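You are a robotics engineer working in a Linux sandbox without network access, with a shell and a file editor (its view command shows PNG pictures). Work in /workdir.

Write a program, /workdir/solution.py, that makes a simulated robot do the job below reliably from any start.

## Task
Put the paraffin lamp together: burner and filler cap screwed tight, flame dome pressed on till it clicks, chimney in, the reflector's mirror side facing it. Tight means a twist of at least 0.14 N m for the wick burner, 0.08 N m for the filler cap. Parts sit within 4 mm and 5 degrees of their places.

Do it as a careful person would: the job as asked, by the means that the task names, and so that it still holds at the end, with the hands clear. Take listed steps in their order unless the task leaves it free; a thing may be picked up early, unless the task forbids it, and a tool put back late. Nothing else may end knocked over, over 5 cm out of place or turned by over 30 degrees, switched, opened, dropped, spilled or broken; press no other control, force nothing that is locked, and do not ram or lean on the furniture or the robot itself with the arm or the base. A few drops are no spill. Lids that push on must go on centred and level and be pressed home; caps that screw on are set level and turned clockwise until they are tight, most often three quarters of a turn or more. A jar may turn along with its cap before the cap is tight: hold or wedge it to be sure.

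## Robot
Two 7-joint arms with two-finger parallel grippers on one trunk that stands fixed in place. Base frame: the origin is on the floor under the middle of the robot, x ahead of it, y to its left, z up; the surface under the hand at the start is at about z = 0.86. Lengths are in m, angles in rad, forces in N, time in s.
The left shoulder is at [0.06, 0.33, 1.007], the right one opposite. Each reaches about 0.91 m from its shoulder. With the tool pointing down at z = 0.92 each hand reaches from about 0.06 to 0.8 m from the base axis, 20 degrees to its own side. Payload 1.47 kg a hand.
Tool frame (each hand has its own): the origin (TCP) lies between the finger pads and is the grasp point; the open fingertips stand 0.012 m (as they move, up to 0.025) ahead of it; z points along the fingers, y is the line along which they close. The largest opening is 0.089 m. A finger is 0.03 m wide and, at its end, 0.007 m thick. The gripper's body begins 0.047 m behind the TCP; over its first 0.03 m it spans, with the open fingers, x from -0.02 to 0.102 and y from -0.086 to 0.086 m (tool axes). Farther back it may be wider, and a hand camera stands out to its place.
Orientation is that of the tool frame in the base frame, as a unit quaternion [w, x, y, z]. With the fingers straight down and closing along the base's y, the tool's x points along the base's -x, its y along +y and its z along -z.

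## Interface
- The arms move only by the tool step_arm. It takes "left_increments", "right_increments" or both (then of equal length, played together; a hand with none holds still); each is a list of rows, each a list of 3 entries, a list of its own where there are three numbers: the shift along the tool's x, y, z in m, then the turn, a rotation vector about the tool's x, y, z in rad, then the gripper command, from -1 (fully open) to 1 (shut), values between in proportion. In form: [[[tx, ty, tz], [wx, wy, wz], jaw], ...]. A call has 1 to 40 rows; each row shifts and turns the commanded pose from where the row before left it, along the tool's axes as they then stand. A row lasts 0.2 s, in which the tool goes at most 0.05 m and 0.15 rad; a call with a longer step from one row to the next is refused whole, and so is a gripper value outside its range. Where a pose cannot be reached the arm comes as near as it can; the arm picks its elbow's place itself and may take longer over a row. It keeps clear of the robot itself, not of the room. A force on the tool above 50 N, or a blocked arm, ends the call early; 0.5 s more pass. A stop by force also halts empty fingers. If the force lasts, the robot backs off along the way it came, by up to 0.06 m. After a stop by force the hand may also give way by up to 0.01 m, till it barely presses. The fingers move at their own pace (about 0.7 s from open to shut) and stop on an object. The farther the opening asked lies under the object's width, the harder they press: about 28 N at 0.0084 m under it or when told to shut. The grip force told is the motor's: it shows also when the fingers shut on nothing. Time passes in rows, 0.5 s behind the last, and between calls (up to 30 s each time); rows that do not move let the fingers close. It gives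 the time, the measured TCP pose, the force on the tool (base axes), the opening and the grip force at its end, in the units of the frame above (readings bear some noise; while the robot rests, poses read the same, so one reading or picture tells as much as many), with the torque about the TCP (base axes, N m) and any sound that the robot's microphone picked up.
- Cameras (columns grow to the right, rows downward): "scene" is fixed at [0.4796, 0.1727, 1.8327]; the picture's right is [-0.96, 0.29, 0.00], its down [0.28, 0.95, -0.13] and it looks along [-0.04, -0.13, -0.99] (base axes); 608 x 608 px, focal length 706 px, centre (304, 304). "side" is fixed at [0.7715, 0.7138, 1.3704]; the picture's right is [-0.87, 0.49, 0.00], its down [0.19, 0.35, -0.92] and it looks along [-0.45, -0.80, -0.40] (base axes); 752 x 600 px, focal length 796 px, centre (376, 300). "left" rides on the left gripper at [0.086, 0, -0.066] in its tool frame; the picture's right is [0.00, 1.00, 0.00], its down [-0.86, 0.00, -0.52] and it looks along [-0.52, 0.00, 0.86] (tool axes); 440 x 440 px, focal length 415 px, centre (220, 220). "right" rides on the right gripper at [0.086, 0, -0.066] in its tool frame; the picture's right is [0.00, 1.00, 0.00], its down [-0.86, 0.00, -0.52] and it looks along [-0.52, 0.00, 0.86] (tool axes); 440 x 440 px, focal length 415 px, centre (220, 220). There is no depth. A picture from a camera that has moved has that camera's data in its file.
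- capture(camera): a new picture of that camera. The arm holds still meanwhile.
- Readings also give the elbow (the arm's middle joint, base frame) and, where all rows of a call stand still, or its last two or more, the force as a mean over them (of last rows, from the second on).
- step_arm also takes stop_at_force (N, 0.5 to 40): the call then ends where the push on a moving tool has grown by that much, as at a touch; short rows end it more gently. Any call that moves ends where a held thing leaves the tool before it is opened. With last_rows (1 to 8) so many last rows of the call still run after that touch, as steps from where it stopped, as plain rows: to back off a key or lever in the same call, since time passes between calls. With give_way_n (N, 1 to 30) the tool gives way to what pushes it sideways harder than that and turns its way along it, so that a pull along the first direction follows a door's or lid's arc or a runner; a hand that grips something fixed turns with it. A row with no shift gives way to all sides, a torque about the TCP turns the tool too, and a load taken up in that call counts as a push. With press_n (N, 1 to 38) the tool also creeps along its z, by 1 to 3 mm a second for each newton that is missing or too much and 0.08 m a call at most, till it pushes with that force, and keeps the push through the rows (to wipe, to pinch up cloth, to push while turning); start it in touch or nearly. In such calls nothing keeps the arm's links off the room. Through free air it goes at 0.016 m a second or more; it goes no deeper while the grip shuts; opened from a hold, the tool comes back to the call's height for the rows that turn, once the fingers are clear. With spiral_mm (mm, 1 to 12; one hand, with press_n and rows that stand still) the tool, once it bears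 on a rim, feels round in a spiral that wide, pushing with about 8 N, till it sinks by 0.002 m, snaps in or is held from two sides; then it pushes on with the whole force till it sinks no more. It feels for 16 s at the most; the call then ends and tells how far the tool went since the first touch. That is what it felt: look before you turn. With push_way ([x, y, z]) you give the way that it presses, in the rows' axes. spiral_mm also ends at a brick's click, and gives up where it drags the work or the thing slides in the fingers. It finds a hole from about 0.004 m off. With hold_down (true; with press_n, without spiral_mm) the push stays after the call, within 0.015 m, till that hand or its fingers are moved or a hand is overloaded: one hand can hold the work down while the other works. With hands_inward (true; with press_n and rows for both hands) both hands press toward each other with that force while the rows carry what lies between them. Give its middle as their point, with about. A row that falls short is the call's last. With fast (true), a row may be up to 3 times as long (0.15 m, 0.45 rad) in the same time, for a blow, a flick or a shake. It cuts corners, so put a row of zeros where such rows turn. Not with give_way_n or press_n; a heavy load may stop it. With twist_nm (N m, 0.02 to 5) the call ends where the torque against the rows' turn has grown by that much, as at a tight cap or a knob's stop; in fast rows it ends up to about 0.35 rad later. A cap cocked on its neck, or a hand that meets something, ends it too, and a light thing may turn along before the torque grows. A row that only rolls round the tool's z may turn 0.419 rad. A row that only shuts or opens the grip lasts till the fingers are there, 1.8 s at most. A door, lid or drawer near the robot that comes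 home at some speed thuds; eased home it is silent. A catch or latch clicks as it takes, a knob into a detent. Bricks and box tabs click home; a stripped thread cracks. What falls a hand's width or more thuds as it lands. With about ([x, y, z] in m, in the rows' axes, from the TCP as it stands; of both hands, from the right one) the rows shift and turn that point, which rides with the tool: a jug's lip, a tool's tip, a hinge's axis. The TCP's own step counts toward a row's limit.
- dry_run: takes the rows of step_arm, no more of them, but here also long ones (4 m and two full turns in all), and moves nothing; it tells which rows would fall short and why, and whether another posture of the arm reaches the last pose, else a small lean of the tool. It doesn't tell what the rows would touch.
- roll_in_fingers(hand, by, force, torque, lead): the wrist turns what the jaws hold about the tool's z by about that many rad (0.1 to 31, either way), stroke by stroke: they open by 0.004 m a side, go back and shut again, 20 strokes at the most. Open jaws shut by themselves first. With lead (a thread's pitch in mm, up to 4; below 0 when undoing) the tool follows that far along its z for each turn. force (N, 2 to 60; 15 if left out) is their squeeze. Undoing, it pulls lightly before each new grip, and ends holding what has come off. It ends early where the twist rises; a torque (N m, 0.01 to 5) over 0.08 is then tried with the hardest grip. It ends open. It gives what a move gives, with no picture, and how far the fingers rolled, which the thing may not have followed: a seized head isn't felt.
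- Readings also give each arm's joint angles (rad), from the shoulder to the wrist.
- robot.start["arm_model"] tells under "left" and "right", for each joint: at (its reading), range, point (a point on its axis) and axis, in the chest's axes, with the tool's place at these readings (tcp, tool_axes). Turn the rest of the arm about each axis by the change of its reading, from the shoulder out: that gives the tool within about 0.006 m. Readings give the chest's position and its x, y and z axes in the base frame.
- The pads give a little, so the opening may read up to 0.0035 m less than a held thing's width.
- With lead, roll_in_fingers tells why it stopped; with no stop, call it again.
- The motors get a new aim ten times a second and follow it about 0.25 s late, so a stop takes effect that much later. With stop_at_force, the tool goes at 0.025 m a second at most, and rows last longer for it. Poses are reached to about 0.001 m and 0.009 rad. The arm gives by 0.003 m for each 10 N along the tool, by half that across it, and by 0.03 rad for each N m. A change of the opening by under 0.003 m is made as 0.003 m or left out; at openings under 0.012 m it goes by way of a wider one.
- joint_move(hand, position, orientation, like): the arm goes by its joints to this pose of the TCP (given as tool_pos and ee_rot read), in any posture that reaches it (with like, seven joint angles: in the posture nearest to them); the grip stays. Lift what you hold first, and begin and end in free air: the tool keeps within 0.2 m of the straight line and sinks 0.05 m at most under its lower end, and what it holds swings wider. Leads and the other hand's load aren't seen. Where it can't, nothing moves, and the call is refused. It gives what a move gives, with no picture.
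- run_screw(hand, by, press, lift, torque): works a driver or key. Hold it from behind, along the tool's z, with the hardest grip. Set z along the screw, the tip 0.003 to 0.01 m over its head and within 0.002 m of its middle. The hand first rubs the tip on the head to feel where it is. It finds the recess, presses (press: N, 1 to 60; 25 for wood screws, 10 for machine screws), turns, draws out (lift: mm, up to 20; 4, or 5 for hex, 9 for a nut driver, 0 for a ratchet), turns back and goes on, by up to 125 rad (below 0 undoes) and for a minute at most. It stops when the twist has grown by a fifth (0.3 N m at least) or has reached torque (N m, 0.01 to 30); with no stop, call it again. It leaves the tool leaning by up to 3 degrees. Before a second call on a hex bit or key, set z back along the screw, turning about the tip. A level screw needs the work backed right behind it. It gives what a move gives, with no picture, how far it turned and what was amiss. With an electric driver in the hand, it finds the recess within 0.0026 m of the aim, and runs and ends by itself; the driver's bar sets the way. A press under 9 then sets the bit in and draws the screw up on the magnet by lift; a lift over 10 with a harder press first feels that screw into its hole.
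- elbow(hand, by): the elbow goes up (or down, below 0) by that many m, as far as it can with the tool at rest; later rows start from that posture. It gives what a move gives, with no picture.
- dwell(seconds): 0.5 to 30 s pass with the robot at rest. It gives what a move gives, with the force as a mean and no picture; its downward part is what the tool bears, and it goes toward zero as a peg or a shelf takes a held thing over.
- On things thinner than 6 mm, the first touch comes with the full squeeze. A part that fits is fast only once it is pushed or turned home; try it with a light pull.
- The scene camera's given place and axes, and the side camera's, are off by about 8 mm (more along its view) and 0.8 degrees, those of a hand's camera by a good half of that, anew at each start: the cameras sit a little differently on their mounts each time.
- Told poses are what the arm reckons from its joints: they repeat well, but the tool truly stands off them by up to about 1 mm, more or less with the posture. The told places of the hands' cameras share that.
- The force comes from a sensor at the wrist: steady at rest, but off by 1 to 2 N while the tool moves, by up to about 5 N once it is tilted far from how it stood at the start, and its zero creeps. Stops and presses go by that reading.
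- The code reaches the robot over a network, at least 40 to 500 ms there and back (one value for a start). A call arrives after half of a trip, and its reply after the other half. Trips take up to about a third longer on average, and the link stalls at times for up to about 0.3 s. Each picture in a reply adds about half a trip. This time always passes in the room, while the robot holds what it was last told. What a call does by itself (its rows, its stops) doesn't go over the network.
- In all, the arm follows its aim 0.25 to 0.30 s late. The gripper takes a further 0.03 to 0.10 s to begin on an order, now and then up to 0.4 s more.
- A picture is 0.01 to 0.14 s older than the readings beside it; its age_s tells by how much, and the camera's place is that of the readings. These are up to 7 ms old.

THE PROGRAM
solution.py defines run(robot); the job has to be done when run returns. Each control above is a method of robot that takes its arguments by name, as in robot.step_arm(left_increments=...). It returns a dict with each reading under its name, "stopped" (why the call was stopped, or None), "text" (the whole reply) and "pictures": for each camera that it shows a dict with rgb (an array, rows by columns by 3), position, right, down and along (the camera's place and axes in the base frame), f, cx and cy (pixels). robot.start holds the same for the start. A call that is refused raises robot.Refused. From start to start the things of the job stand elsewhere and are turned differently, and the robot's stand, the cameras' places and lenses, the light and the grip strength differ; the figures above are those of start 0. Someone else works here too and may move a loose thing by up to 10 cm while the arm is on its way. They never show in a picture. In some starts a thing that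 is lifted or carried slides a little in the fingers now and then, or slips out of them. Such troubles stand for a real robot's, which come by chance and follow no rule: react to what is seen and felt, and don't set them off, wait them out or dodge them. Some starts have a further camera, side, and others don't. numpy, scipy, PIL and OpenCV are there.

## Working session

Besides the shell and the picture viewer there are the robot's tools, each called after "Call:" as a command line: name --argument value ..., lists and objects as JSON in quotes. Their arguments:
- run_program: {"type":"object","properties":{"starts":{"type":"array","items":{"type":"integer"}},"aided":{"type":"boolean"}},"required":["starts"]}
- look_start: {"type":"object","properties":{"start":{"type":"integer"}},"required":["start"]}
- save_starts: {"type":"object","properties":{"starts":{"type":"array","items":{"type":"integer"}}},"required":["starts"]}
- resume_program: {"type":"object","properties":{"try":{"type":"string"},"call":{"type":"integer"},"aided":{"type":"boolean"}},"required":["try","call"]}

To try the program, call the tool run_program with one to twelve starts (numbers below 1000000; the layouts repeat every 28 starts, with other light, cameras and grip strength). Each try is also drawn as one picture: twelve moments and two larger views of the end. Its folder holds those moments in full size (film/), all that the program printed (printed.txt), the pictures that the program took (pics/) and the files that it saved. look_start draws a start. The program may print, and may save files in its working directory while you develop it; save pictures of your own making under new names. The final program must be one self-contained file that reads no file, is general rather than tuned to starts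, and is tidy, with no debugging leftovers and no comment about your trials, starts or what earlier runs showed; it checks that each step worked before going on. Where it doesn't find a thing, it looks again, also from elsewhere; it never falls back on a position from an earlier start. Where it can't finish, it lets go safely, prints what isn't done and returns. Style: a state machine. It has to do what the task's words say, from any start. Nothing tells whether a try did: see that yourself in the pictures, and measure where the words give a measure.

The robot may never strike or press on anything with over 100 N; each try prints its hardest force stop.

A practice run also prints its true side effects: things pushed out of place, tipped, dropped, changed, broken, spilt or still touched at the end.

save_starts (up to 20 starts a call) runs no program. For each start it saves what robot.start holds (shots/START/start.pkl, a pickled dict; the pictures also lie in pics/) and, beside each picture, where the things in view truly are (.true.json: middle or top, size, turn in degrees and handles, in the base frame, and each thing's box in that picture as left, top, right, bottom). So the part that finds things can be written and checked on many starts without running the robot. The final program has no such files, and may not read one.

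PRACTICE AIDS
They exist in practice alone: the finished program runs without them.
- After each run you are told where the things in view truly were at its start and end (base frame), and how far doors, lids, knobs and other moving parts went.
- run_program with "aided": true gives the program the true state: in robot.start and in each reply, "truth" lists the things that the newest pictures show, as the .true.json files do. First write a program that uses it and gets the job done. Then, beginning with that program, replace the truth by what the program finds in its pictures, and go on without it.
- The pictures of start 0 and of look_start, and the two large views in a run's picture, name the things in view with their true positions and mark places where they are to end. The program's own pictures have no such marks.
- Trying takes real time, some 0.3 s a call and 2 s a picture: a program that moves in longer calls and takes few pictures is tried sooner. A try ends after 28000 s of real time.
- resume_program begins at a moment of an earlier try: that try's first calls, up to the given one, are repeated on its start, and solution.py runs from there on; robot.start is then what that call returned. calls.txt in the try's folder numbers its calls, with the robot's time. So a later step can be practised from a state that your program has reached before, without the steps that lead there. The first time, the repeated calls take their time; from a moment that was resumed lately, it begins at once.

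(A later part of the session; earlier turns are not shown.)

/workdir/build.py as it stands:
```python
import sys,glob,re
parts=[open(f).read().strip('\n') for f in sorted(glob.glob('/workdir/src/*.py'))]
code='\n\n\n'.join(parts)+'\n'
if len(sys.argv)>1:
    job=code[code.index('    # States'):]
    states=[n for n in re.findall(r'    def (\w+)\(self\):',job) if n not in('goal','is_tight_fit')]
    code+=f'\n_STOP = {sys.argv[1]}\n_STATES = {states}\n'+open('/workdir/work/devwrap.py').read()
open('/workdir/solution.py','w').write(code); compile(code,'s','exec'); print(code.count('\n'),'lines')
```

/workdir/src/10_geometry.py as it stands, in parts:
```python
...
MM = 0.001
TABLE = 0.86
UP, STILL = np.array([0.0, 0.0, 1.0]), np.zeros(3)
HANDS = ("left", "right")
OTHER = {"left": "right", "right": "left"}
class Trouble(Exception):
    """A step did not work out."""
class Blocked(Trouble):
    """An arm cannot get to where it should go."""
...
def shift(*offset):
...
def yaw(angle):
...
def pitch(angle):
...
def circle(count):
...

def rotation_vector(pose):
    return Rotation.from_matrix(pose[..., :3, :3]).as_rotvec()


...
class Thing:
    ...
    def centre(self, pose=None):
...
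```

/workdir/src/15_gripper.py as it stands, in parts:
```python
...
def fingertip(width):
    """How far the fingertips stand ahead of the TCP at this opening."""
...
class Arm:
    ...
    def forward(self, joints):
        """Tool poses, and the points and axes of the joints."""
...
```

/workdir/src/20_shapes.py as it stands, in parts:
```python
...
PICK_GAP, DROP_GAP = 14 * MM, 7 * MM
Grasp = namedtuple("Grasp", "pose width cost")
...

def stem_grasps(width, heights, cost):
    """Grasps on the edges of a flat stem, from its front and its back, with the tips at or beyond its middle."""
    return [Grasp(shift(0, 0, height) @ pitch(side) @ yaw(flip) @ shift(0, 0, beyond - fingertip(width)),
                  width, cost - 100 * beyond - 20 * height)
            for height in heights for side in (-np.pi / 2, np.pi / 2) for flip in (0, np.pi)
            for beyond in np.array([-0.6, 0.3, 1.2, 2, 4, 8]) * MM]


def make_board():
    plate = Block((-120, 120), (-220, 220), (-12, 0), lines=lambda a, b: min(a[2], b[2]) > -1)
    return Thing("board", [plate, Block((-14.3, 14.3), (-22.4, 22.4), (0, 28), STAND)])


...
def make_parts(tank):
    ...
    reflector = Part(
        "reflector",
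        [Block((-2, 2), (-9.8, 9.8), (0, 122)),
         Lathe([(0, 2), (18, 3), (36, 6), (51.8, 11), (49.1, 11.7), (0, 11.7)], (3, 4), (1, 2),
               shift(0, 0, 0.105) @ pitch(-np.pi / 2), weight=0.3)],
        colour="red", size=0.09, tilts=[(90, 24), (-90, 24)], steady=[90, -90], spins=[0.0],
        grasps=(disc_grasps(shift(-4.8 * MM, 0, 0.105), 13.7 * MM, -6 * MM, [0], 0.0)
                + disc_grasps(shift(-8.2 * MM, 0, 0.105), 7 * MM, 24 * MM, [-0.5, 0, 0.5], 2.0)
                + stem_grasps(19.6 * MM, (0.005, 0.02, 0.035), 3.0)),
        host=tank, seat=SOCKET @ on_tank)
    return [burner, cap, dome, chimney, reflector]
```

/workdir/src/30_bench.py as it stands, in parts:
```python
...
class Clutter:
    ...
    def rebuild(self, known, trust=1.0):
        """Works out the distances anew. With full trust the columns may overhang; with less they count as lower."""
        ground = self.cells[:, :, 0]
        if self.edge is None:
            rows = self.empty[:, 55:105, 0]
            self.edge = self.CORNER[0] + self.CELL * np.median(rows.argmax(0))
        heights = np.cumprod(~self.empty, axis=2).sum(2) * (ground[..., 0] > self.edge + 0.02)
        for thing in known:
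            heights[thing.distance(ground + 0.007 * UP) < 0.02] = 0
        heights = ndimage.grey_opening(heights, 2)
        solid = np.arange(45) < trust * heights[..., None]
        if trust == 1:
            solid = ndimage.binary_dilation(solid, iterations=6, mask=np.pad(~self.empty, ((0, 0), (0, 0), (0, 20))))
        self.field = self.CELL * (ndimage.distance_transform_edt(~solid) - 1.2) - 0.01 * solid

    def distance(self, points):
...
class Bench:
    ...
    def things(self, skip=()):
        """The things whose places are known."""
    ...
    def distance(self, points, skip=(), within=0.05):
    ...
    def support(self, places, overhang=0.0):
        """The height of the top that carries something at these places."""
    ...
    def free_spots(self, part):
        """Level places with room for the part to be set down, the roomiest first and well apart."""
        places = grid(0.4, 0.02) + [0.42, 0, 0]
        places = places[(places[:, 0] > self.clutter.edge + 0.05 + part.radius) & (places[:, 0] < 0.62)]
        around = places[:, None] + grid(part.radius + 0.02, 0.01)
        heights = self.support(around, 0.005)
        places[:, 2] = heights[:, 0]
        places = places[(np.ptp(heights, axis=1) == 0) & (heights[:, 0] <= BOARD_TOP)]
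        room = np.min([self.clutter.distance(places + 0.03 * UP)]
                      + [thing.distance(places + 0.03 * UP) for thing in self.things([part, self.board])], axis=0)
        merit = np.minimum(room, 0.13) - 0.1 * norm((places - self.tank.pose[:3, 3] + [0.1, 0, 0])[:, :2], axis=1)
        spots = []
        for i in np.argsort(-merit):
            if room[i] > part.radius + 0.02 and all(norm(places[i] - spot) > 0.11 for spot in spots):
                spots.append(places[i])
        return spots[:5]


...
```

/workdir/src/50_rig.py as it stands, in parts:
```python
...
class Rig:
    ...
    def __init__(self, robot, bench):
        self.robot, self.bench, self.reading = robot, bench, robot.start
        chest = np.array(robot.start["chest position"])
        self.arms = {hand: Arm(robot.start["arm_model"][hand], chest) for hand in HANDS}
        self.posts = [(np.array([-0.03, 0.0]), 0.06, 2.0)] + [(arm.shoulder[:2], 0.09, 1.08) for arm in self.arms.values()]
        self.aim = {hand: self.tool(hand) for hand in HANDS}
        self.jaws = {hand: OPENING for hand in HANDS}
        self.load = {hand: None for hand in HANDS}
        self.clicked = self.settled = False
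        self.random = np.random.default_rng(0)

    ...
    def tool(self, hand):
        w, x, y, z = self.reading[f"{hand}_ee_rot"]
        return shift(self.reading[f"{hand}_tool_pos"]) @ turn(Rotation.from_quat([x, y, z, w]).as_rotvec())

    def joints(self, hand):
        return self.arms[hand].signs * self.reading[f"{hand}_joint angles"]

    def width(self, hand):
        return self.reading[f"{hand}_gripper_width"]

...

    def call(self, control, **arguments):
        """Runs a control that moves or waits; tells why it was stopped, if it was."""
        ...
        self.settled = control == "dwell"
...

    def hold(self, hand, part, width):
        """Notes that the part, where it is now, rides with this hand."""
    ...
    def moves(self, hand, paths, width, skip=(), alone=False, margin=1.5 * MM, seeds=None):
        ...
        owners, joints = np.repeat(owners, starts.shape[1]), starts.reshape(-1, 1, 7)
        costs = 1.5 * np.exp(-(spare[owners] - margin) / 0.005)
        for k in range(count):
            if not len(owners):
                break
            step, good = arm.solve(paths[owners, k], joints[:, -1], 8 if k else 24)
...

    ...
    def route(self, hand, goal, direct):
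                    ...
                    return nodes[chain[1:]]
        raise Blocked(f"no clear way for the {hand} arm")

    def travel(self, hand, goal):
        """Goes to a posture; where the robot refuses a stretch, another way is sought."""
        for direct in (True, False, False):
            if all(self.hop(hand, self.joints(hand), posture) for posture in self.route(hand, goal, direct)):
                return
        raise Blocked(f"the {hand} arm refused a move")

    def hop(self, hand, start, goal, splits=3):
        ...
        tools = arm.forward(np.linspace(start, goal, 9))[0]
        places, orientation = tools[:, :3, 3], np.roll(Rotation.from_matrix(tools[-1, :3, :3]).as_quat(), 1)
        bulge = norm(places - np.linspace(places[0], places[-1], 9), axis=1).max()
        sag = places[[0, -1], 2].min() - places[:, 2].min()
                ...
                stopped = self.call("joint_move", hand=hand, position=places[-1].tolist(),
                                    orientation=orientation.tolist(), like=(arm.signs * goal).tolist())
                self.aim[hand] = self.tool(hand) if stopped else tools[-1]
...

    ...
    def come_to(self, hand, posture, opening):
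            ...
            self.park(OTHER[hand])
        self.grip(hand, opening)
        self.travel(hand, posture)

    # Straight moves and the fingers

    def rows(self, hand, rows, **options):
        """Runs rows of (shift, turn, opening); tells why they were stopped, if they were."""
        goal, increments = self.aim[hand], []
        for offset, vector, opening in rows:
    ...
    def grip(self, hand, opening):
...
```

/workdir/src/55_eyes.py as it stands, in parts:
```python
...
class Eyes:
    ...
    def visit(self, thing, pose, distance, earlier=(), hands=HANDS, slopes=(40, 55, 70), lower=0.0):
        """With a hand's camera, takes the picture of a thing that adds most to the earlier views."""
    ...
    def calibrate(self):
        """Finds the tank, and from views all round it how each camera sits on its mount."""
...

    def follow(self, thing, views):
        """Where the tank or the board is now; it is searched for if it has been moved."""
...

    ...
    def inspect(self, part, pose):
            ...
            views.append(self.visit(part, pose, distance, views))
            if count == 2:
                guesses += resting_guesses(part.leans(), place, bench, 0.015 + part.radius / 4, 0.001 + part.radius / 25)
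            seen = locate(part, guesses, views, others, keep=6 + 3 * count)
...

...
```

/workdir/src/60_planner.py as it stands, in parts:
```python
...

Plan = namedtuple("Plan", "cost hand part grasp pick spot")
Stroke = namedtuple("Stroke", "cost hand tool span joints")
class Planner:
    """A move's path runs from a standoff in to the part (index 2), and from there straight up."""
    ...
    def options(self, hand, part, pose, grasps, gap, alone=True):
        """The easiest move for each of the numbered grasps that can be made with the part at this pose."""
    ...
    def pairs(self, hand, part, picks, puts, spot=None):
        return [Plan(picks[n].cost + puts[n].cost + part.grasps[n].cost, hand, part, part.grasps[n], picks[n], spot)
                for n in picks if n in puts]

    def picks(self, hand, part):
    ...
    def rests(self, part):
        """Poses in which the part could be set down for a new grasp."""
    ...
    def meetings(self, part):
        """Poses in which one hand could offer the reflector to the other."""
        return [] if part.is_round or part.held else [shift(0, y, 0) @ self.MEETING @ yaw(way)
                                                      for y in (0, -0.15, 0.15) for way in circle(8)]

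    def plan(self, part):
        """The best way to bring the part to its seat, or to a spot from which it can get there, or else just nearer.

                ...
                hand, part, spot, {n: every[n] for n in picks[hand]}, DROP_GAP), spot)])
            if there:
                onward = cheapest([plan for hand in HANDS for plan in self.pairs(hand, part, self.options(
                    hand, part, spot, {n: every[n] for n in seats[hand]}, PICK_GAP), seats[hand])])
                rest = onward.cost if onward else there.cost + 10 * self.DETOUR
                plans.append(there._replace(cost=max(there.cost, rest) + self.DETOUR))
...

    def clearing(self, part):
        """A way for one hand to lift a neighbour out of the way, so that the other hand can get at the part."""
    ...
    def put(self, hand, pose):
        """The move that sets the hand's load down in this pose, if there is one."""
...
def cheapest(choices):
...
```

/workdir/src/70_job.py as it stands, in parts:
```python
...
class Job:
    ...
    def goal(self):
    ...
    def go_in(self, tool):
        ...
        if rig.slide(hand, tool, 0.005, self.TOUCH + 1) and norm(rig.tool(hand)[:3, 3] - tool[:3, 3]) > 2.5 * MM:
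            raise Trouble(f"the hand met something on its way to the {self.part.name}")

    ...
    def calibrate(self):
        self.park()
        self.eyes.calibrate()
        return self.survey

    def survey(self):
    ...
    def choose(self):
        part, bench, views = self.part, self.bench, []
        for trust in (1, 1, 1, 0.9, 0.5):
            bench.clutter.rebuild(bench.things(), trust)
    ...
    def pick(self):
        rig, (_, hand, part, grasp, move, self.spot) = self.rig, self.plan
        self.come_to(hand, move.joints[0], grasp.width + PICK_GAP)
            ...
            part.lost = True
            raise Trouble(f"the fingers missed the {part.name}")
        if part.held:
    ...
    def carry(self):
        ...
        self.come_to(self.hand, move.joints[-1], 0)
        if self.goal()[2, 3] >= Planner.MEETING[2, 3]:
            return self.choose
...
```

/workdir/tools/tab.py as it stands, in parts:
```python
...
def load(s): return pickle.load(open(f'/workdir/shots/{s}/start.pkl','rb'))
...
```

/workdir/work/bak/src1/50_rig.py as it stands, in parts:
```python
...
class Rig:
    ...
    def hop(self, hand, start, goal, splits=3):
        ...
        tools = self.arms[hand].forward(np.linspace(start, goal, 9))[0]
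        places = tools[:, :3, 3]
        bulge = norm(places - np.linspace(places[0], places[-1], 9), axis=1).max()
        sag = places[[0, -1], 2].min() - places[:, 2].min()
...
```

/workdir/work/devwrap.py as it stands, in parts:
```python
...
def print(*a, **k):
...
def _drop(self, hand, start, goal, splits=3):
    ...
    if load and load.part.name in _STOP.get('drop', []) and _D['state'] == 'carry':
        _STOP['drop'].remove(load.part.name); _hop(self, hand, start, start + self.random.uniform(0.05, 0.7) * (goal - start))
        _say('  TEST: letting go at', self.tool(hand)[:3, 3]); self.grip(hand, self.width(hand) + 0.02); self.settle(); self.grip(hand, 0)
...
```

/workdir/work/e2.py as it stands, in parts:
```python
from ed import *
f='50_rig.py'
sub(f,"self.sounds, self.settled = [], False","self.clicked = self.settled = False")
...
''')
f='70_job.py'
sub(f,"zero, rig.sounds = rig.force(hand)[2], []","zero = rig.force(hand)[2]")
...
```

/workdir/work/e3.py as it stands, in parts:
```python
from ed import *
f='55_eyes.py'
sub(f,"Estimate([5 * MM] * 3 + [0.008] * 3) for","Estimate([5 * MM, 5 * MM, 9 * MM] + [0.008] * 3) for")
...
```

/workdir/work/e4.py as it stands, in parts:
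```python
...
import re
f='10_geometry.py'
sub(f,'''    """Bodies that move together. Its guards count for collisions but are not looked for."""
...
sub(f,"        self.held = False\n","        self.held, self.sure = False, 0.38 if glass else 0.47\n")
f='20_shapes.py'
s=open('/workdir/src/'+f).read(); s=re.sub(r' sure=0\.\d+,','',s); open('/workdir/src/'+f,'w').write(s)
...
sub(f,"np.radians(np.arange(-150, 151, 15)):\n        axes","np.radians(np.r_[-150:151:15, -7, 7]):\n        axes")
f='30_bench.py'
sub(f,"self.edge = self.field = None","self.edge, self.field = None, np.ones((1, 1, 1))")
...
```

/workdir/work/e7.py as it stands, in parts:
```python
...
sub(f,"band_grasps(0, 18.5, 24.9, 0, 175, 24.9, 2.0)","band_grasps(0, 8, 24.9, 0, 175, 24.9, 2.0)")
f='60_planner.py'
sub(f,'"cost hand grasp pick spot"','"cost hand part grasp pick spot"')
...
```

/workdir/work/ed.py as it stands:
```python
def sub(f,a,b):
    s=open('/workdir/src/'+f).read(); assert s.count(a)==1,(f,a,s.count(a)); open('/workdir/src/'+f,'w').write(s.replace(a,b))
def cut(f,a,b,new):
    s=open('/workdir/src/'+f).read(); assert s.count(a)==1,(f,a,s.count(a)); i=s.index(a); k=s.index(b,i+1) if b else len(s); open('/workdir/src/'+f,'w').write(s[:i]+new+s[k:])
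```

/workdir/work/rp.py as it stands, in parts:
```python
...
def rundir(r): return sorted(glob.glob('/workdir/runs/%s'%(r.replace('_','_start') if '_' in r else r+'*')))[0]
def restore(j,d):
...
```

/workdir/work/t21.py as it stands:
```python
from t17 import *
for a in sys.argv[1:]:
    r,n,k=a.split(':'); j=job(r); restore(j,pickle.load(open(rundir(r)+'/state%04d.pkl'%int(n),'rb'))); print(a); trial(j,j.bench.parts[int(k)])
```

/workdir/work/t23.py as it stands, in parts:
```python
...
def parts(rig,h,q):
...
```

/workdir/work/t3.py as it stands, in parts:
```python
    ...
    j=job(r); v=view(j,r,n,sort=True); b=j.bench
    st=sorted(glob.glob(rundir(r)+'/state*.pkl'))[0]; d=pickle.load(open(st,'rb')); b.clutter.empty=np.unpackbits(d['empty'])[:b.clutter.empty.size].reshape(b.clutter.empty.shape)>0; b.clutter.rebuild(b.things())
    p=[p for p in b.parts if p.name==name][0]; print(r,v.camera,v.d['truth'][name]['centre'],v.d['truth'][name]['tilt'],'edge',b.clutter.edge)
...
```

View /workdir/work/m.png

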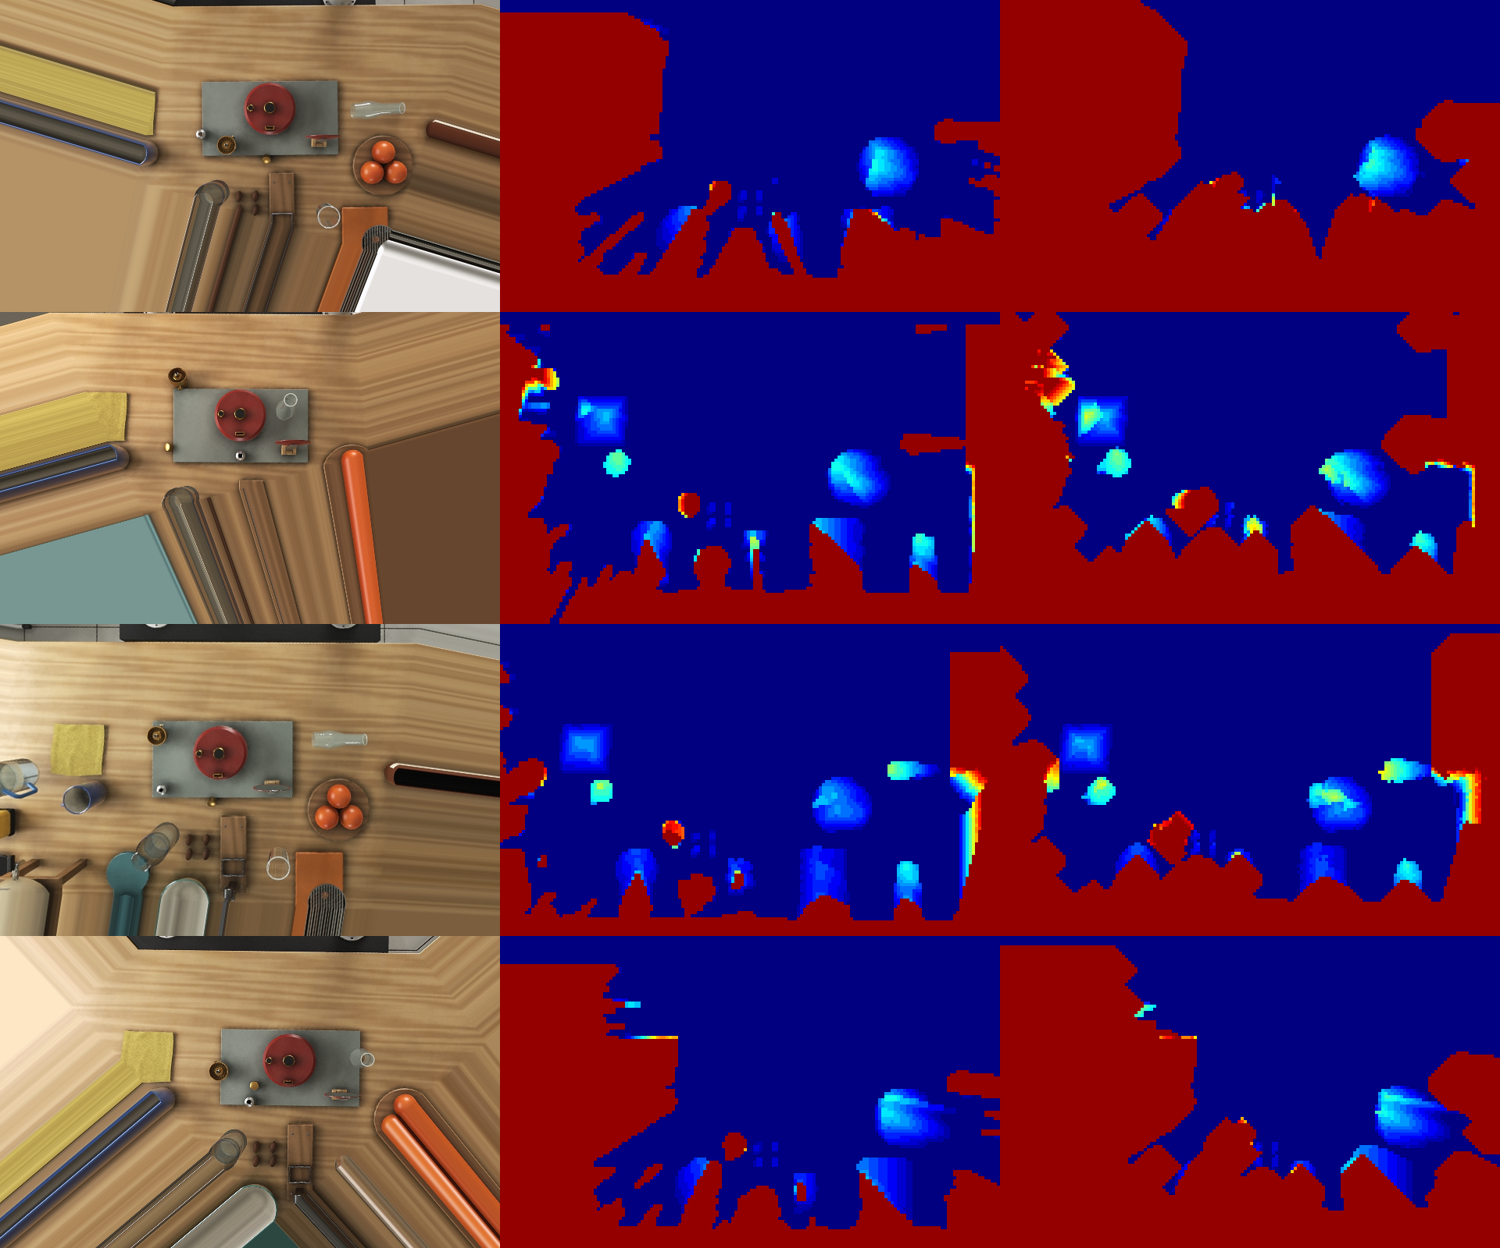

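```bash
cd /workdir/work; export OMP_NUM_THREADS=1; cat > e1.py <<'E'
from ed import *
sub('55_eyes.py','''    def follow(self, thing, views):''','''    def look_round(self):
        """Looks at the table on both sides, where the pictures so far leave room for something tall."""
        bench = self.bench
        for place in itertools.product((0.27, 0.5), (-0.4, 0.4), [TABLE]):
            bench.clutter.rebuild(bench.things())
            if bench.clutter.distance(place + 0.2 * UP) < 0.08:
                with contextlib.suppress(Blocked):
                    self.visit(bench.tank, shift(*place), 0.45)

    def follow(self, thing, views):''')
sub('70_job.py','''        self.eyes.calibrate()
''','''        self.eyes.calibrate()
        self.eyes.look_round()
''')
sub('55_eyes.py','''            if count == 2:
''','''            if count == (2 if part.hint is None else 0):
''')
# shunning
sub('50_rig.py','''        self.clicked = self.settled = False
''','''        self.goal, self.shunned = dict(self.aim), {hand: [] for hand in HANDS}
        self.clicked = self.settled = False
''')
sub('50_rig.py','''        costs = 1.5 * np.exp(-(spare[owners] - margin) / 0.005)
''','''        costs = 1.5 * np.exp(-(spare[owners] - margin) / 0.005)
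        for pose in self.shunned[hand]:
            costs += 8 / (1 + norm((paths[owners, 0] - pose) * [1.5, 1.5, 1.5, 50], axis=(1, 2)))
''')
sub('50_rig.py','''        self.grip(hand, opening)
        self.travel(hand, posture)
''','''        self.grip(hand, opening)
        self.travel(hand, posture)

    def dead_end(self, hand, reason):
        """The trouble to raise when the goal of this hand's last travel has proved bad. It is shunned from now on."""
        self.shunned[hand].append(self.goal[hand])
        return Blocked(reason)
''')
sub('50_rig.py','''        raise Blocked(f"no clear way for the {hand} arm")''','''        raise self.dead_end(hand, f"no clear way for the {hand} arm")''')
sub('50_rig.py','''        for direct in (True, False, False):''','''        self.goal[hand] = self.arms[hand].forward(goal)[0][0]
        for direct in (True, False, False):''')
sub('50_rig.py','''        raise Blocked(f"the {hand} arm refused a move")''','''        raise self.dead_end(hand, f"the {hand} arm refused a move")''')
sub('70_job.py','''raise Trouble(f"the hand met something on its way to the {self.part.name}")''','''raise rig.dead_end(hand, f"the hand met something on its way to the {self.part.name}")''')
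sub('70_job.py','''raise Trouble(f"the fingers missed the {part.name}")''','''raise rig.dead_end(hand, f"the fingers missed the {part.name}")''')
cut('20_shapes.py','def stem_grasps(','def make_board','''def stem_grasps(width, heights, cost):
    """Grasps on the edges of a flat stem, from its front and its back; the farther the tips reach past it, the surer."""
    ways = [(0, beyond) for beyond in (-0.6, 0.3, 1.2, 2, 4, 8)] + list(itertools.product((-1, -0.5, 0.5, 1), (0, 5)))
    return [Grasp(shift(0, 0, height) @ pitch(side) @ shift(0, 0, beyond * MM) @ pitch(lean) @ yaw(flip)
                  @ shift(0, 0, -fingertip(width)), width, cost + 0.6 * max(5 - beyond - 6 * abs(lean), 0) + 40 * abs(height - 0.03))
            for height in heights for side in (-np.pi / 2, np.pi / 2) for flip in (0, np.pi) for lean, beyond in ways]


''')
sub('20_shapes.py','stem_grasps(19.6 * MM, (0.005, 0.02, 0.035), 3.0)','stem_grasps(19.6 * MM, (-0.003, 0.008, 0.02, 0.035, 0.07, 0.1), 1.5)')
sub('30_bench.py','''        solid = np.arange(45) < trust * heights[..., None]''','''        solid = np.arange(45) < trust * heights[..., None] - (trust < 0.5)''')
sub('70_job.py','(1, 1, 1, 0.9, 0.5)','(1, 1, 1, 0.9, 0.5, 0.4)')
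E
python e1.py; cat t16.py | head -20; python t21.py 019_51:496:4 019_51:522:4 019_53:550:4 019_53:584:4 019_60:539:4 019_61:523:4 019_64:510:4
```

```text
from t14 import *
def trial(j,p):
    b=j.bench; b.wary=False
    for k in range(3):
        t0=time.time()
        for trust in (1,.9,.5,.25):
            b.clutter.rebuild(b.things(),trust); P=j.planner.plan(p)
            if P: break
        if not P: print('   ',p.name,'NO PLAN',round(time.time()-t0,1)); why(j,p,p.pose,top=6); break
        T=P.pick.path[2]
        print('   ',p.name,'trust',trust,P.hand,'cost %.1f (%.1f %.1f)'%(P.cost,P.pick.cost,P.grasp.cost),'z',T[:3,2].round(2),'at',T[:3,3].round(3),'w',round(P.grasp.width,3),'' if P.spot is None else P.spot[:3,3].round(2),round(time.time()-t0,1),'s')
        if P.spot is None: break
        p.pose=P.spot
if __name__=='__main__':
  PO=pickle.load(open('poses.pkl','rb'))
  for a in sys.argv[1:]:
    r,n,k=a.split(':'); j=job(r); restore(j,pickle.load(open(rundir(r)+'/state%04d.pkl'%int(n),'rb'))); b=j.bench; s=int(r.split('_')[1]); k=int(k)
    for t in b.parts:
        if t.pose is None or t is not b.parts[k]: t.pose=PO[s][t.name]
    b.parts[-1].pose=b.stands(b.parts[-1])[0]
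019_51:496:4
    reflector trust 1 right cost 7.2 (1.0 2.9) z [ 0.46 -0.13 -0.88] at [0.563 0.147 0.906] w 0.02 [0.38 0.   1.  ] 5.8 s
    reflector trust 1 left cost 1.0 (0.2 0.2) z [-0.5  -0.5  -0.71] at [0.386 0.013 1.118] w 0.014  0.8 s
019_51:522:4
    reflector trust 1 left cost 9.9 (0.4 6.1) z [-0.  0. -1.] at [0.509 0.148 0.908] w 0.02 [0.38 0.   1.  ] 2.6 s
    reflector trust 1 right cost 1.0 (0.2 0.2) z [-0.5   0.5  -0.71] at [ 0.386 -0.013  1.118] w 0.014  0.7 s
019_53:550:4
    reflector trust 1 left cost 8.3 (1.4 3.0) z [-0.22  0.11 -0.97] at [0.609 0.167 0.93 ] w 0.02 [0.38 0.15 1.  ] 3.3 s
    reflector trust 1 left cost 0.5 (0.2 0.1) z [-0.18  0.18 -0.97] at [0.387 0.15  1.123] w 0.014  0.8 s
019_53:584:4
    reflector trust 1 left cost 8.8 (1.4 3.4) z [-0.13 -0.   -0.99] at [0.598 0.186 0.912] w 0.02 [0.38 0.15 1.  ] 2.2 s
    reflector trust 1 left cost 0.5 (0.2 0.1) z [-0.18  0.18 -0.97] at [0.387 0.15  1.123] w 0.014  0.8 s
019_60:539:4
    reflector NO PLAN 3.1
184
left 83 lean -147 w 20 z [ 0.49  0.12 -0.87] y [-0.09  0.99  0.08] room [11. 17. 27. 29. 30.] [1, 1, 1, 1, 1] [50. 41. 39. 40. 43.]
right 83 lean -147 w 20 z [ 0.49  0.12 -0.87] y [-0.09  0.99  0.08] room [11. 17. 27. 29. 30.] [1, 1, 1, 1, 1] [50. 34. 13. 21. 33.]
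left 84 lean -147 w 20 z [ 0.49  0.12 -0.87] y [-0.09  0.99  0.08] room [10. 16. 27. 27. 27.] [1, 1, 1, 1, 1] [50. 42. 40. 40. 43.]
right 84 lean -147 w 20 z [ 0.49  0.12 -0.87] y [-0.09  0.99  0.08] room [10. 16. 27. 27. 27.] [1, 1, 1, 1, 1] [50. 34. 14. 21. 34.]
left 85 lean -119 w 20 z [ 0.01  0.09 -1.  ] y [-0.09  0.99  0.08] room [45. 46. 28. 45. 45.] [1, 1, 1, 1, 1] [80. 71. 65. 70. 82.]
left 86 lean -119 w 20 z [ 0.01  0.09 -1.  ] y [-0.09  0.99  0.08] room [45. 45. 23. 42. 46.] [1, 1, 1, 1, 1] [78. 68. 64. 68. 78.]
019_61:523:4
    reflector trust 1 left cost 8.7 (1.4 3.4) z [-0.05  0.01 -1.  ] at [0.562 0.184 0.9  ] w 0.02 [0.38 0.15 1.  ] 1.5 s
    reflector trust 1 right cost 1.9 (0.8 0.2) z [-0.5   0.5  -0.71] at [0.386 0.137 1.118] w 0.014  0.8 s
019_64:510:4
    reflector trust 1 left cost 8.7 (1.5 3.5) z [ 0.09 -0.06 -0.99] at [0.73  0.188 0.89 ] w 0.02 [0.38 0.15 1.  ] 2.1 s
    reflector trust 1 right cost 1.1 (0.2 0.2) z [-0.5   0.5  -0.71] at [0.386 0.137 1.118] w 0.014  0.8 s
```

```bash
cd /workdir/work; export OMP_NUM_THREADS=1; cat > e1.py <<'E'
from ed import *
cut('60_planner.py','''        return [] if part.is_round or part.held else [shift(0, y, 0)''','''    def plan(''','''        ways = [] if part.is_round or part.held else itertools.product((0, -0.9, 0.9), (0, -0.15, 0.15), circle(8))
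        return [shift(0, y, 0) @ self.MEETING @ yaw(way) @ pitch(tilt) for tilt, y, way in ways]

''')
E
python e1.py; python t21.py 019_51:496:4 019_51:522:4 019_60:539:4 019_61:523:4; cat t22.py
```

```text
019_51:496:4
    reflector trust 1 right cost 7.1 (1.0 2.9) z [ 0.46 -0.13 -0.88] at [0.563 0.147 0.906] w 0.02 [0.38 0.   1.  ] 8.8 s
    reflector trust 1 left cost 1.3 (0.5 0.2) z [ 0.71  0.55 -0.44] at [ 0.367 -0.096  1.07 ] w 0.014  0.7 s
019_51:522:4
    reflector trust 1 left cost 9.7 (0.4 6.1) z [-0.  0. -1.] at [0.509 0.148 0.908] w 0.02 [0.38 0.15 1.  ] 4.7 s
    reflector trust 1 right cost 1.5 (0.7 0.2) z [-0.11  0.89 -0.44] at [0.322 0.073 1.07 ] w 0.014  0.7 s
019_60:539:4
    reflector trust 1 left cost 5.7 (0.4 1.9) z [ 0.01  0.09 -1.  ] at [0.64  0.1   0.935] w 0.02 [0.38 0.   1.  ] 1.2 s
    reflector trust 1 left cost 1.4 (0.6 0.2) z [ 0.11 -0.89 -0.44] at [0.434 0.073 1.077] w 0.014  0.7 s
019_61:523:4
    reflector trust 1 left cost 8.0 (1.4 3.4) z [-0.05  0.01 -1.  ] at [0.562 0.184 0.9  ] w 0.02 [0.38 0.   1.  ] 2.6 s
    reflector trust 1 left cost 1.4 (0.6 0.2) z [ 0.11 -0.89 -0.44] at [0.434 0.073 1.077] w 0.014  0.6 s
from t17 import *
r='017_19'; j=job(r); restore(j,pickle.load(open(rundir(r)+'/state0448.pkl','rb'))); b=j.bench; b.wary=False; p=b.parts[-1]; print([(t.name,t.done) for t in b.parts], len(p.grasps), b.tank.pose[:3,3],p.pose[:3,3])
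print([((g.pose[:3,3]*1000).round(0).tolist()) for g in p.grasps if g.width>0.019][::2])
rng=np.random.default_rng(0)
for k in range(8):
    pl=b.stands(p)[0][:3,3]+[-0.09,0.0,0] if k%2 else b.stands(p)[0][:3,3]+[-0.1,0.17,-0.012]
    p.pose=shift(pl)@p.rests[rng.integers(48)]; t0=time.time(); P=j.planner.plan(p)
    print(p.pose[:3,0].round(1),P and (P.hand,round(P.cost,1),(P.grasp.pose[:3,3]*1000).round(0),P.spot is not None and (P.spot[:3,3].round(2),(P.spot@P.grasp.pose)[:3,2].round(1),(P.spot@P.grasp.pose)[:3,0].round(1))),round(time.time()-t0,1))
```

```bash
cd /workdir/work; export OMP_NUM_THREADS=1; cat > t24.py <<'E'
from t17 import *
def setq(rig,h,q,w):
    T=rig.arms[h].forward(q)[0][0]; r=dict(rig.reading); r[h+'_joint angles']=rig.arms[h].signs*q; r[h+'_tool_pos']=T[:3,3]; r[h+'_ee_rot']=np.roll(Rotation.from_matrix(T[:3,:3]).as_quat(),1); r[h+'_gripper_width']=w; rig.reading=r
def world(r):
    j=job(r); F=sorted(glob.glob(rundir(r)+'/state*.pkl')); restore(j,pickle.load(open(F[-1],'rb'))); j.bench.wary=False; return j
def plan(j,p):
    for trust in (1,.9,.5,.4):
        j.bench.clutter.rebuild(j.bench.things(),trust); P=j.planner.plan(p)
        if P: return P,trust
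    return None,0
if __name__=='__main__':
  rng=np.random.default_rng(int(sys.argv[1]))
  for r in sys.argv[2:]:
    j=world(r); b=j.bench; rig=j.rig; p=b.parts[-1]; p.mounted=p.done=False
    for k in range(6):
        rig.load={h:None for h in HANDS}; p.held=False
        for h in HANDS: setq(rig,h,rig.PARKED[h],0.088)
        while True:
            pl=b.tank.pose[:3,3]+[0.07,0.07,0]+rng.normal(0,[0.08,0.09,0]); pl[2]=b.support(pl[None])[0]; p.pose=shift(pl)@p.rests[rng.integers(48)]
            b.clutter.rebuild(b.things([p]),.4)
            if b.distance(carry(p.pose,p.skin),[p]).min()>-0.001: break
        t0=time.time(); P,trust=plan(j,p); s='%s %s %s'%(r,(p.centre()-b.tank.pose[:3,3]).round(2),'up' if p.pose[2,0]<0 else 'dn')
        if not P: print(s,'NO PLAN',{h:len(j.planner.picks(h,p)) for h in HANDS}); continue
        s+=' t%.1f %s c%.1f g%s spot %s %.0fs'%(trust,P.hand[0],P.cost,(P.grasp.pose[[0,2],3]*1000).round(0),None if P.spot is None else (P.spot[:3,3].round(2),P.spot[2,2].round(1).item()),time.time()-t0)
        if P.spot is not None and P.spot[2,3]>0.99:
            setq(rig,P.hand,P.pick.joints[2],P.grasp.width); rig.hold(P.hand,p,P.grasp.width); m=j.planner.put(P.hand,P.spot); setq(rig,P.hand,m.joints[-1],P.grasp.width); p.pose=rig.tool(P.hand)@inv(P.grasp.pose)
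            Q,trust=plan(j,p); s+=' -> '+('NONE' if not Q else '%s c%.1f w%.0f %s'%(Q.hand[0],Q.cost,Q.grasp.width*1000,None if Q.spot is None else Q.spot[:3,3].round(2)))
        print(s,flush=True)
E
python t24.py 0 017_19 017_9 019_52 > o1.txt & python t24.py 1 017_22 017_27 019_62 > o2.txt; wait; cat o1.txt o2.txt | sed 's/array//'
```

```text
017_19 [ 0.07 -0.14  0.01] dn t1.0 r c5.9 g[17. 35.] spot (([0.38, 0.  , 1.  ]), 0.6) 3s -> l c2.5 w14 None
017_19 [ 0.22 -0.05 -0.01] dn NO PLAN {'left': 0, 'right': 0}
017_19 [ 0.2   0.03 -0.01] up NO PLAN {'left': 0, 'right': 0}
017_19 [-0.04  0.06  0.06] up t1.0 r c2.3 g[ -5. 118.] spot None 0s
017_19 [0.03 0.2  0.01] dn t1.0 l c6.0 g[17. 35.] spot (([0.38, 0.  , 1.  ]), 0.6) 9s -> r c3.1 w7 None
017_19 [-0.05  0.18  0.01] dn t1.0 l c5.9 g[17. 35.] spot (([0.38, 0.  , 1.  ]), 0.6) 4s -> r c1.5 w14 None
017_9 [-0.18 -0.03 -0.01] dn t1.0 l c6.1 g[17. 35.] spot (([0.38, 0.  , 1.  ]), 0.6) 18s -> r c3.1 w7 None
017_9 [0.14 0.03 0.01] dn t1.0 l c6.2 g[17. 35.] spot (([0.38, 0.  , 1.  ]), 0.6) 8s -> r c3.1 w7 None
017_9 [ 0.26  0.01 -0.01] dn NO PLAN {'left': 0, 'right': 0}
017_9 [-0.16  0.08 -0.01] dn t1.0 r c5.9 g[17. 35.] spot (([0.38, 0.  , 1.  ]), 0.6) 4s -> l c1.3 w14 None
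017_9 [-0.03  0.14  0.01] up t1.0 r c7.9 g[-17. -15.] spot (([0.38, 0.  , 1.  ]), 0.6) 6s -> NONE
017_9 [ 0.23  0.16 -0.01] dn t1.0 l c7.0 g[22. 47.] spot (([0.38, 0.  , 1.  ]), 0.6) 4s -> NONE
019_52 [0.01 0.14 0.01] dn t1.0 l c5.9 g[17. 35.] spot (([0.38, 0.  , 1.  ]), 0.6) 4s -> r c3.1 w7 None
019_52 [0.02 0.15 0.01] dn t1.0 l c5.9 g[17. 35.] spot (([0.38, 0.  , 1.  ]), 0.6) 4s -> r c1.5 w14 None
019_52 [ 0.24 -0.05 -0.01] dn NO PLAN {'left': 0, 'right': 0}
019_52 [-0.02  0.17  0.01] up t1.0 l c9.1 g[-25.  35.] spot (([0.38, 0.  , 1.  ]), 0.6) 5s -> NONE
019_52 [-0.17  0.   -0.01] up t1.0 l c9.1 g[-25.  35.] spot (([0.38, 0.  , 1.  ]), 0.6) 4s -> NONE
019_52 [-0.05  0.19  0.01] up t1.0 l c7.1 g[-17.  -3.] spot (([0.38, 0.  , 1.  ]), 0.6) 6s -> NONE
017_22 [ 0.13 -0.08  0.01] dn t1.0 r c7.3 g[22. 47.] spot (([0.38, 0.  , 1.  ]), 0.6) 5s -> NONE
017_22 [-0.02  0.2   0.01] dn t1.0 l c6.0 g[17. 35.] spot (([0.38, 0.  , 1.  ]), 1.0) 1s -> r c1.1 w14 None
017_22 [0.14 0.02 0.01] dn t1.0 r c7.6 g[22. 23.] spot (([0.38, 0.  , 1.  ]), 0.6) 2s -> l c1.3 w14 None
017_22 [-0.    0.33 -0.01] up t1.0 l c9.1 g[-25.  35.] spot (([0.38, 0.  , 1.  ]), 0.6) 3s -> NONE
017_22 [-0.15  0.07 -0.01] up t1.0 r c9.1 g[-25.  35.] spot (([0.38, 0.  , 1.  ]), 0.6) 6s -> l c1.9 w14 None
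017_22 [ 0.22 -0.02 -0.01] up NO PLAN {'left': 0, 'right': 0}
017_27 [0.13 0.04 0.01] up t1.0 r c10.8 g[-25.  -3.] spot (([0.38, 0.15, 1.  ]), 0.6) 3s -> l c1.5 w14 None
017_27 [-0.01  0.07  0.06] up NO PLAN {'left': 0, 'right': 0}
017_27 [-0.13  0.35 -0.01] dn t1.0 l c6.3 g[17. 35.] spot (([0.38, 0.15, 1.  ]), 0.6) 11s -> NONE
017_27 [-0.    0.16  0.01] dn t1.0 l c5.9 g[17. 35.] spot (([0.38, 0.15, 1.  ]), 0.6) 7s -> r c1.4 w14 None
017_27 [-0.06  0.2   0.01] up t1.0 r c6.0 g[-17.  20.] spot (([0.38, 0.  , 1.  ]), 0.6) 4s -> l c3.4 w7 None
017_27 [ 0.24 -0.08 -0.01] dn t0.5 r c7.6 g[22. 47.] spot (([0.38, 0.  , 1.  ]), 0.6) 4s -> NONE
019_62 [ 0.19  0.07 -0.01] up NO PLAN {'left': 0, 'right': 0}
019_62 [0.   0.14 0.01] dn t1.0 r c7.0 g[22. 47.] spot (([0.38, 0.  , 1.  ]), 0.6) 11s -> NONE
019_62 [0.14 0.01 0.01] up NO PLAN {'left': 0, 'right': 0}
019_62 [ 0.11 -0.12  0.01] dn t1.0 r c10.5 g[ 23. 100.] spot (([0.38, 0.15, 1.  ]), 0.6) 3s -> NONE
019_62 [-0.04  0.27 -0.01] up t1.0 l c9.8 g[-25.  35.] spot (([ 0.38, -0.15,  1.  ]), 0.6) 3s -> r c3.5 w7 None
019_62 [ 0.25  0.   -0.01] dn t1.0 l c7.3 g[22. 23.] spot (([0.38, 0.  , 1.  ]), 0.6) 2s -> r c1.4 w14 None
```

```bash
cd /workdir/work; export OMP_NUM_THREADS=1; cat > e1.py <<'E'
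from ed import *
sub('60_planner.py','"cost hand part grasp pick spot"','"cost hand part grasp pick put spot"')
sub('60_planner.py','''        return [Plan(picks[n].cost + puts[n].cost + part.grasps[n].cost, hand, part, part.grasps[n], picks[n], spot)
                for n in picks if n in puts]''','''        return [Plan(picks[n].cost + puts[n].cost + grasp.cost, hand, part, grasp, picks[n], puts[n], spot)
                for n, grasp in enumerate(part.grasps) if n in picks and n in puts]''')
cut('60_planner.py','''                onward = cheapest([plan for hand''','''                rest = onward.cost''','''                onward = self.onward(there, seats)
''')
sub('60_planner.py','''    def clearing(self, part):''','''    def onward(self, plan, seats):
        """The best way to the seat from the spot at which a plan leaves its part, or offers it to the other hand."""
        def ways(hand, pose, alone):
            grasps = {n: plan.part.grasps[n] for n in seats[hand]}
            return self.pairs(hand, plan.part, self.options(hand, plan.part, pose, grasps, PICK_GAP, alone), seats[hand])

        if not self.is_meeting(plan.spot):
            return cheapest([way for hand in HANDS for way in ways(hand, plan.spot, True)])
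        with self.rig.supposing(plan.hand, plan.put.joints[-1], plan.grasp.width):
            return cheapest(ways(OTHER[plan.hand], shift(self.RISE * UP) @ plan.spot, False))

    def clearing(self, part):''')
sub('60_planner.py','''    def plan(self, part):''','''    def is_meeting(self, pose):
        return pose[2, 3] >= self.MEETING[2, 3]

    def plan(self, part):''')
sub('70_job.py','if self.goal()[2, 3] >= Planner.MEETING[2, 3]:','if self.planner.is_meeting(self.goal()):')
sub('70_job.py','(_, hand, part, grasp, move, self.spot)','(_, hand, part, grasp, move, _, self.spot)')
sub('50_rig.py','''    def call(self, control, **arguments):''','''    @contextlib.contextmanager
    def supposing(self, hand, joints, width):
        """Lets plans be made as if this arm stood in another posture."""
        actual, arm = self.reading, self.arms[hand]
        tool = arm.forward(joints)[0][0]
        self.reading = {**actual, f"{hand}_joint angles": arm.signs * joints, f"{hand}_gripper_width": width,
                        f"{hand}_tool_pos": tool[:3, 3], f"{hand}_ee_rot": quaternion(tool)}
        yield
        self.reading = actual

    def call(self, control, **arguments):''')
sub('50_rig.py','''        places, orientation = tools[:, :3, 3], np.roll(Rotation.from_matrix(tools[-1, :3, :3]).as_quat(), 1)
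''','''        places = tools[:, :3, 3]
''')
sub('50_rig.py','orientation=orientation.tolist()','orientation=quaternion(tools[-1]).tolist()')
sub('10_geometry.py','''def rotation_vector(''','''def quaternion(pose):
    return np.roll(Rotation.from_matrix(pose[:3, :3]).as_quat(), 1)


def rotation_vector(''')
E
python e1.py; python t24.py 0 017_19 017_9 019_52 > o1.txt & python t24.py 1 017_22 017_27 019_62 > o2.txt; wait; cat o1.txt o2.txt | sed 's/array//' | grep -v "NO PLAN"
```

```text
017_19 [ 0.07 -0.14  0.01] dn t1.0 r c5.9 g[17. 35.] spot (([0.38, 0.  , 1.  ]), 0.6) 3s -> l c2.5 w14 None
017_19 [-0.04  0.06  0.06] up t1.0 r c2.3 g[ -5. 118.] spot None 0s
017_19 [0.03 0.2  0.01] dn t1.0 l c6.0 g[17. 35.] spot (([ 0.38, -0.15,  1.  ]), 0.6) 9s -> r c2.9 w14 None
017_19 [-0.05  0.18  0.01] dn t1.0 l c5.9 g[17. 35.] spot (([0.38, 0.  , 1.  ]), 0.6) 4s -> r c1.5 w14 None
017_9 [-0.18 -0.03 -0.01] dn t1.0 l c6.0 g[17. 35.] spot (([ 0.38, -0.15,  1.  ]), 0.6) 18s -> r c2.9 w14 None
017_9 [0.14 0.03 0.01] dn t1.0 l c6.2 g[17. 35.] spot (([ 0.38, -0.15,  1.  ]), 0.6) 7s -> r c2.9 w14 None
017_9 [-0.16  0.08 -0.01] dn t1.0 r c5.9 g[17. 35.] spot (([0.38, 0.  , 1.  ]), 0.6) 4s -> l c1.3 w14 None
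017_9 [-0.03  0.14  0.01] up t1.0 r c7.9 g[-17. -15.] spot (([0.38, 0.15, 1.  ]), 0.6) 7s -> l c1.1 w14 None
017_9 [ 0.23  0.16 -0.01] dn t1.0 l c7.0 g[22. 47.] spot (([0.38, 0.  , 1.  ]), 0.6) 3s -> r c3.9 w7 None
019_52 [0.01 0.14 0.01] dn t1.0 l c5.9 g[17. 35.] spot (([ 0.38, -0.15,  1.  ]), 0.6) 5s -> r c2.9 w14 None
019_52 [0.02 0.15 0.01] dn t1.0 l c5.9 g[17. 35.] spot (([0.38, 0.  , 1.  ]), 0.6) 3s -> r c1.5 w14 None
019_52 [-0.02  0.17  0.01] up t1.0 l c9.1 g[-25.  35.] spot (([ 0.38, -0.15,  1.  ]), 0.6) 5s -> r c1.3 w14 None
019_52 [-0.17  0.   -0.01] up t1.0 l c9.1 g[-25.  35.] spot (([ 0.38, -0.15,  1.  ]), 0.6) 4s -> r c1.3 w14 None
019_52 [-0.05  0.19  0.01] up t1.0 l c7.1 g[-17.  -3.] spot (([ 0.38, -0.15,  1.  ]), 0.6) 5s -> r c1.3 w14 None
017_22 [ 0.13 -0.08  0.01] dn t1.0 r c7.3 g[22. 47.] spot (([0.38, 0.  , 1.  ]), 0.6) 4s -> l c4.0 w7 None
017_22 [-0.02  0.2   0.01] dn t1.0 l c6.0 g[17. 35.] spot (([0.38, 0.  , 1.  ]), 1.0) 1s -> r c1.1 w14 None
017_22 [0.14 0.02 0.01] dn t1.0 r c7.6 g[22. 23.] spot (([0.38, 0.  , 1.  ]), 0.6) 2s -> l c1.3 w14 None
017_22 [-0.    0.33 -0.01] up t1.0 l c9.1 g[-25.  35.] spot (([ 0.38, -0.15,  1.  ]), 0.6) 3s -> r c1.4 w14 None
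017_22 [-0.15  0.07 -0.01] up t1.0 r c9.1 g[-25.  35.] spot (([0.38, 0.  , 1.  ]), 0.6) 6s -> l c1.9 w14 None
017_27 [0.13 0.04 0.01] up t1.0 r c10.8 g[-25.  -3.] spot (([0.38, 0.15, 1.  ]), 0.6) 3s -> l c1.5 w14 None
017_27 [-0.13  0.35 -0.01] dn t1.0 l c6.2 g[17. 35.] spot (([0.38, 0.  , 1.  ]), 0.6) 10s -> r c1.5 w14 None
017_27 [-0.    0.16  0.01] dn t1.0 l c5.9 g[17. 35.] spot (([0.38, 0.  , 1.  ]), 0.6) 3s -> r c1.5 w14 None
017_27 [-0.06  0.2   0.01] up t1.0 l c6.3 g[-17.  20.] spot (([0.38, 0.  , 1.  ]), 1.0) 10s -> r c1.4 w14 None
017_27 [ 0.24 -0.08 -0.01] dn t0.5 r c7.6 g[22. 47.] spot (([0.38, 0.  , 1.  ]), 0.6) 3s -> l c3.9 w7 None
019_62 [0.   0.14 0.01] dn t1.0 r c7.0 g[22. 47.] spot (([0.38, 0.  , 1.  ]), 0.6) 10s -> l c3.9 w7 None
019_62 [ 0.11 -0.12  0.01] dn t1.0 r c40.5 g[ 23. 100.] spot (([0.38, 0.15, 1.  ]), 0.6) 2s -> NONE
019_62 [-0.04  0.27 -0.01] up t1.0 l c9.8 g[-25.  35.] spot (([ 0.38, -0.15,  1.  ]), 0.6) 2s -> r c3.5 w7 None
019_62 [ 0.25  0.   -0.01] dn t1.0 l c7.3 g[22. 23.] spot (([0.38, 0.  , 1.  ]), 0.6) 2s -> r c1.4 w14 None
```

```bash
cd /workdir/work; export OMP_NUM_THREADS=1; cat > e1.py <<'E'
from ed import *
sub('60_planner.py','''            if there:
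                onward = self.onward(there, seats)
''','''            onward = there and self.onward(there, seats)
            if onward or (there and not self.is_meeting(spot)):
''')
sub('30_bench.py','''        room = np.min([self.clutter.distance(places + 0.03 * UP)]
''','''        room = np.min([self.clutter.distance(places + 0.03 * UP), 0.7 * (places[:, 0] - self.clutter.edge)]
''')
sub('30_bench.py','''        places = places[(places[:, 0] > self.clutter.edge + 0.05 + part.radius) & (places[:, 0] < 0.62)]''','''        places = places[(places[:, 0] > self.clutter.edge + 0.11) & (places[:, 0] < 0.62)]''')
E
python e1.py; sed -i 's/self.random.uniform(0.05, 0.7)/self.random.uniform(0.1, 1.0)/' devwrap.py; cd ..; cp -r src work/bak/src7; python build.py "{'drop':['wick burner','filler cap','flame dome','chimney','reflector']}"; df -h /workdir | tail -1; du -sh runs
```

```text
2136 lines
/dev/vda        252G  4.9G   77G   6% /
3.3G	runs
```

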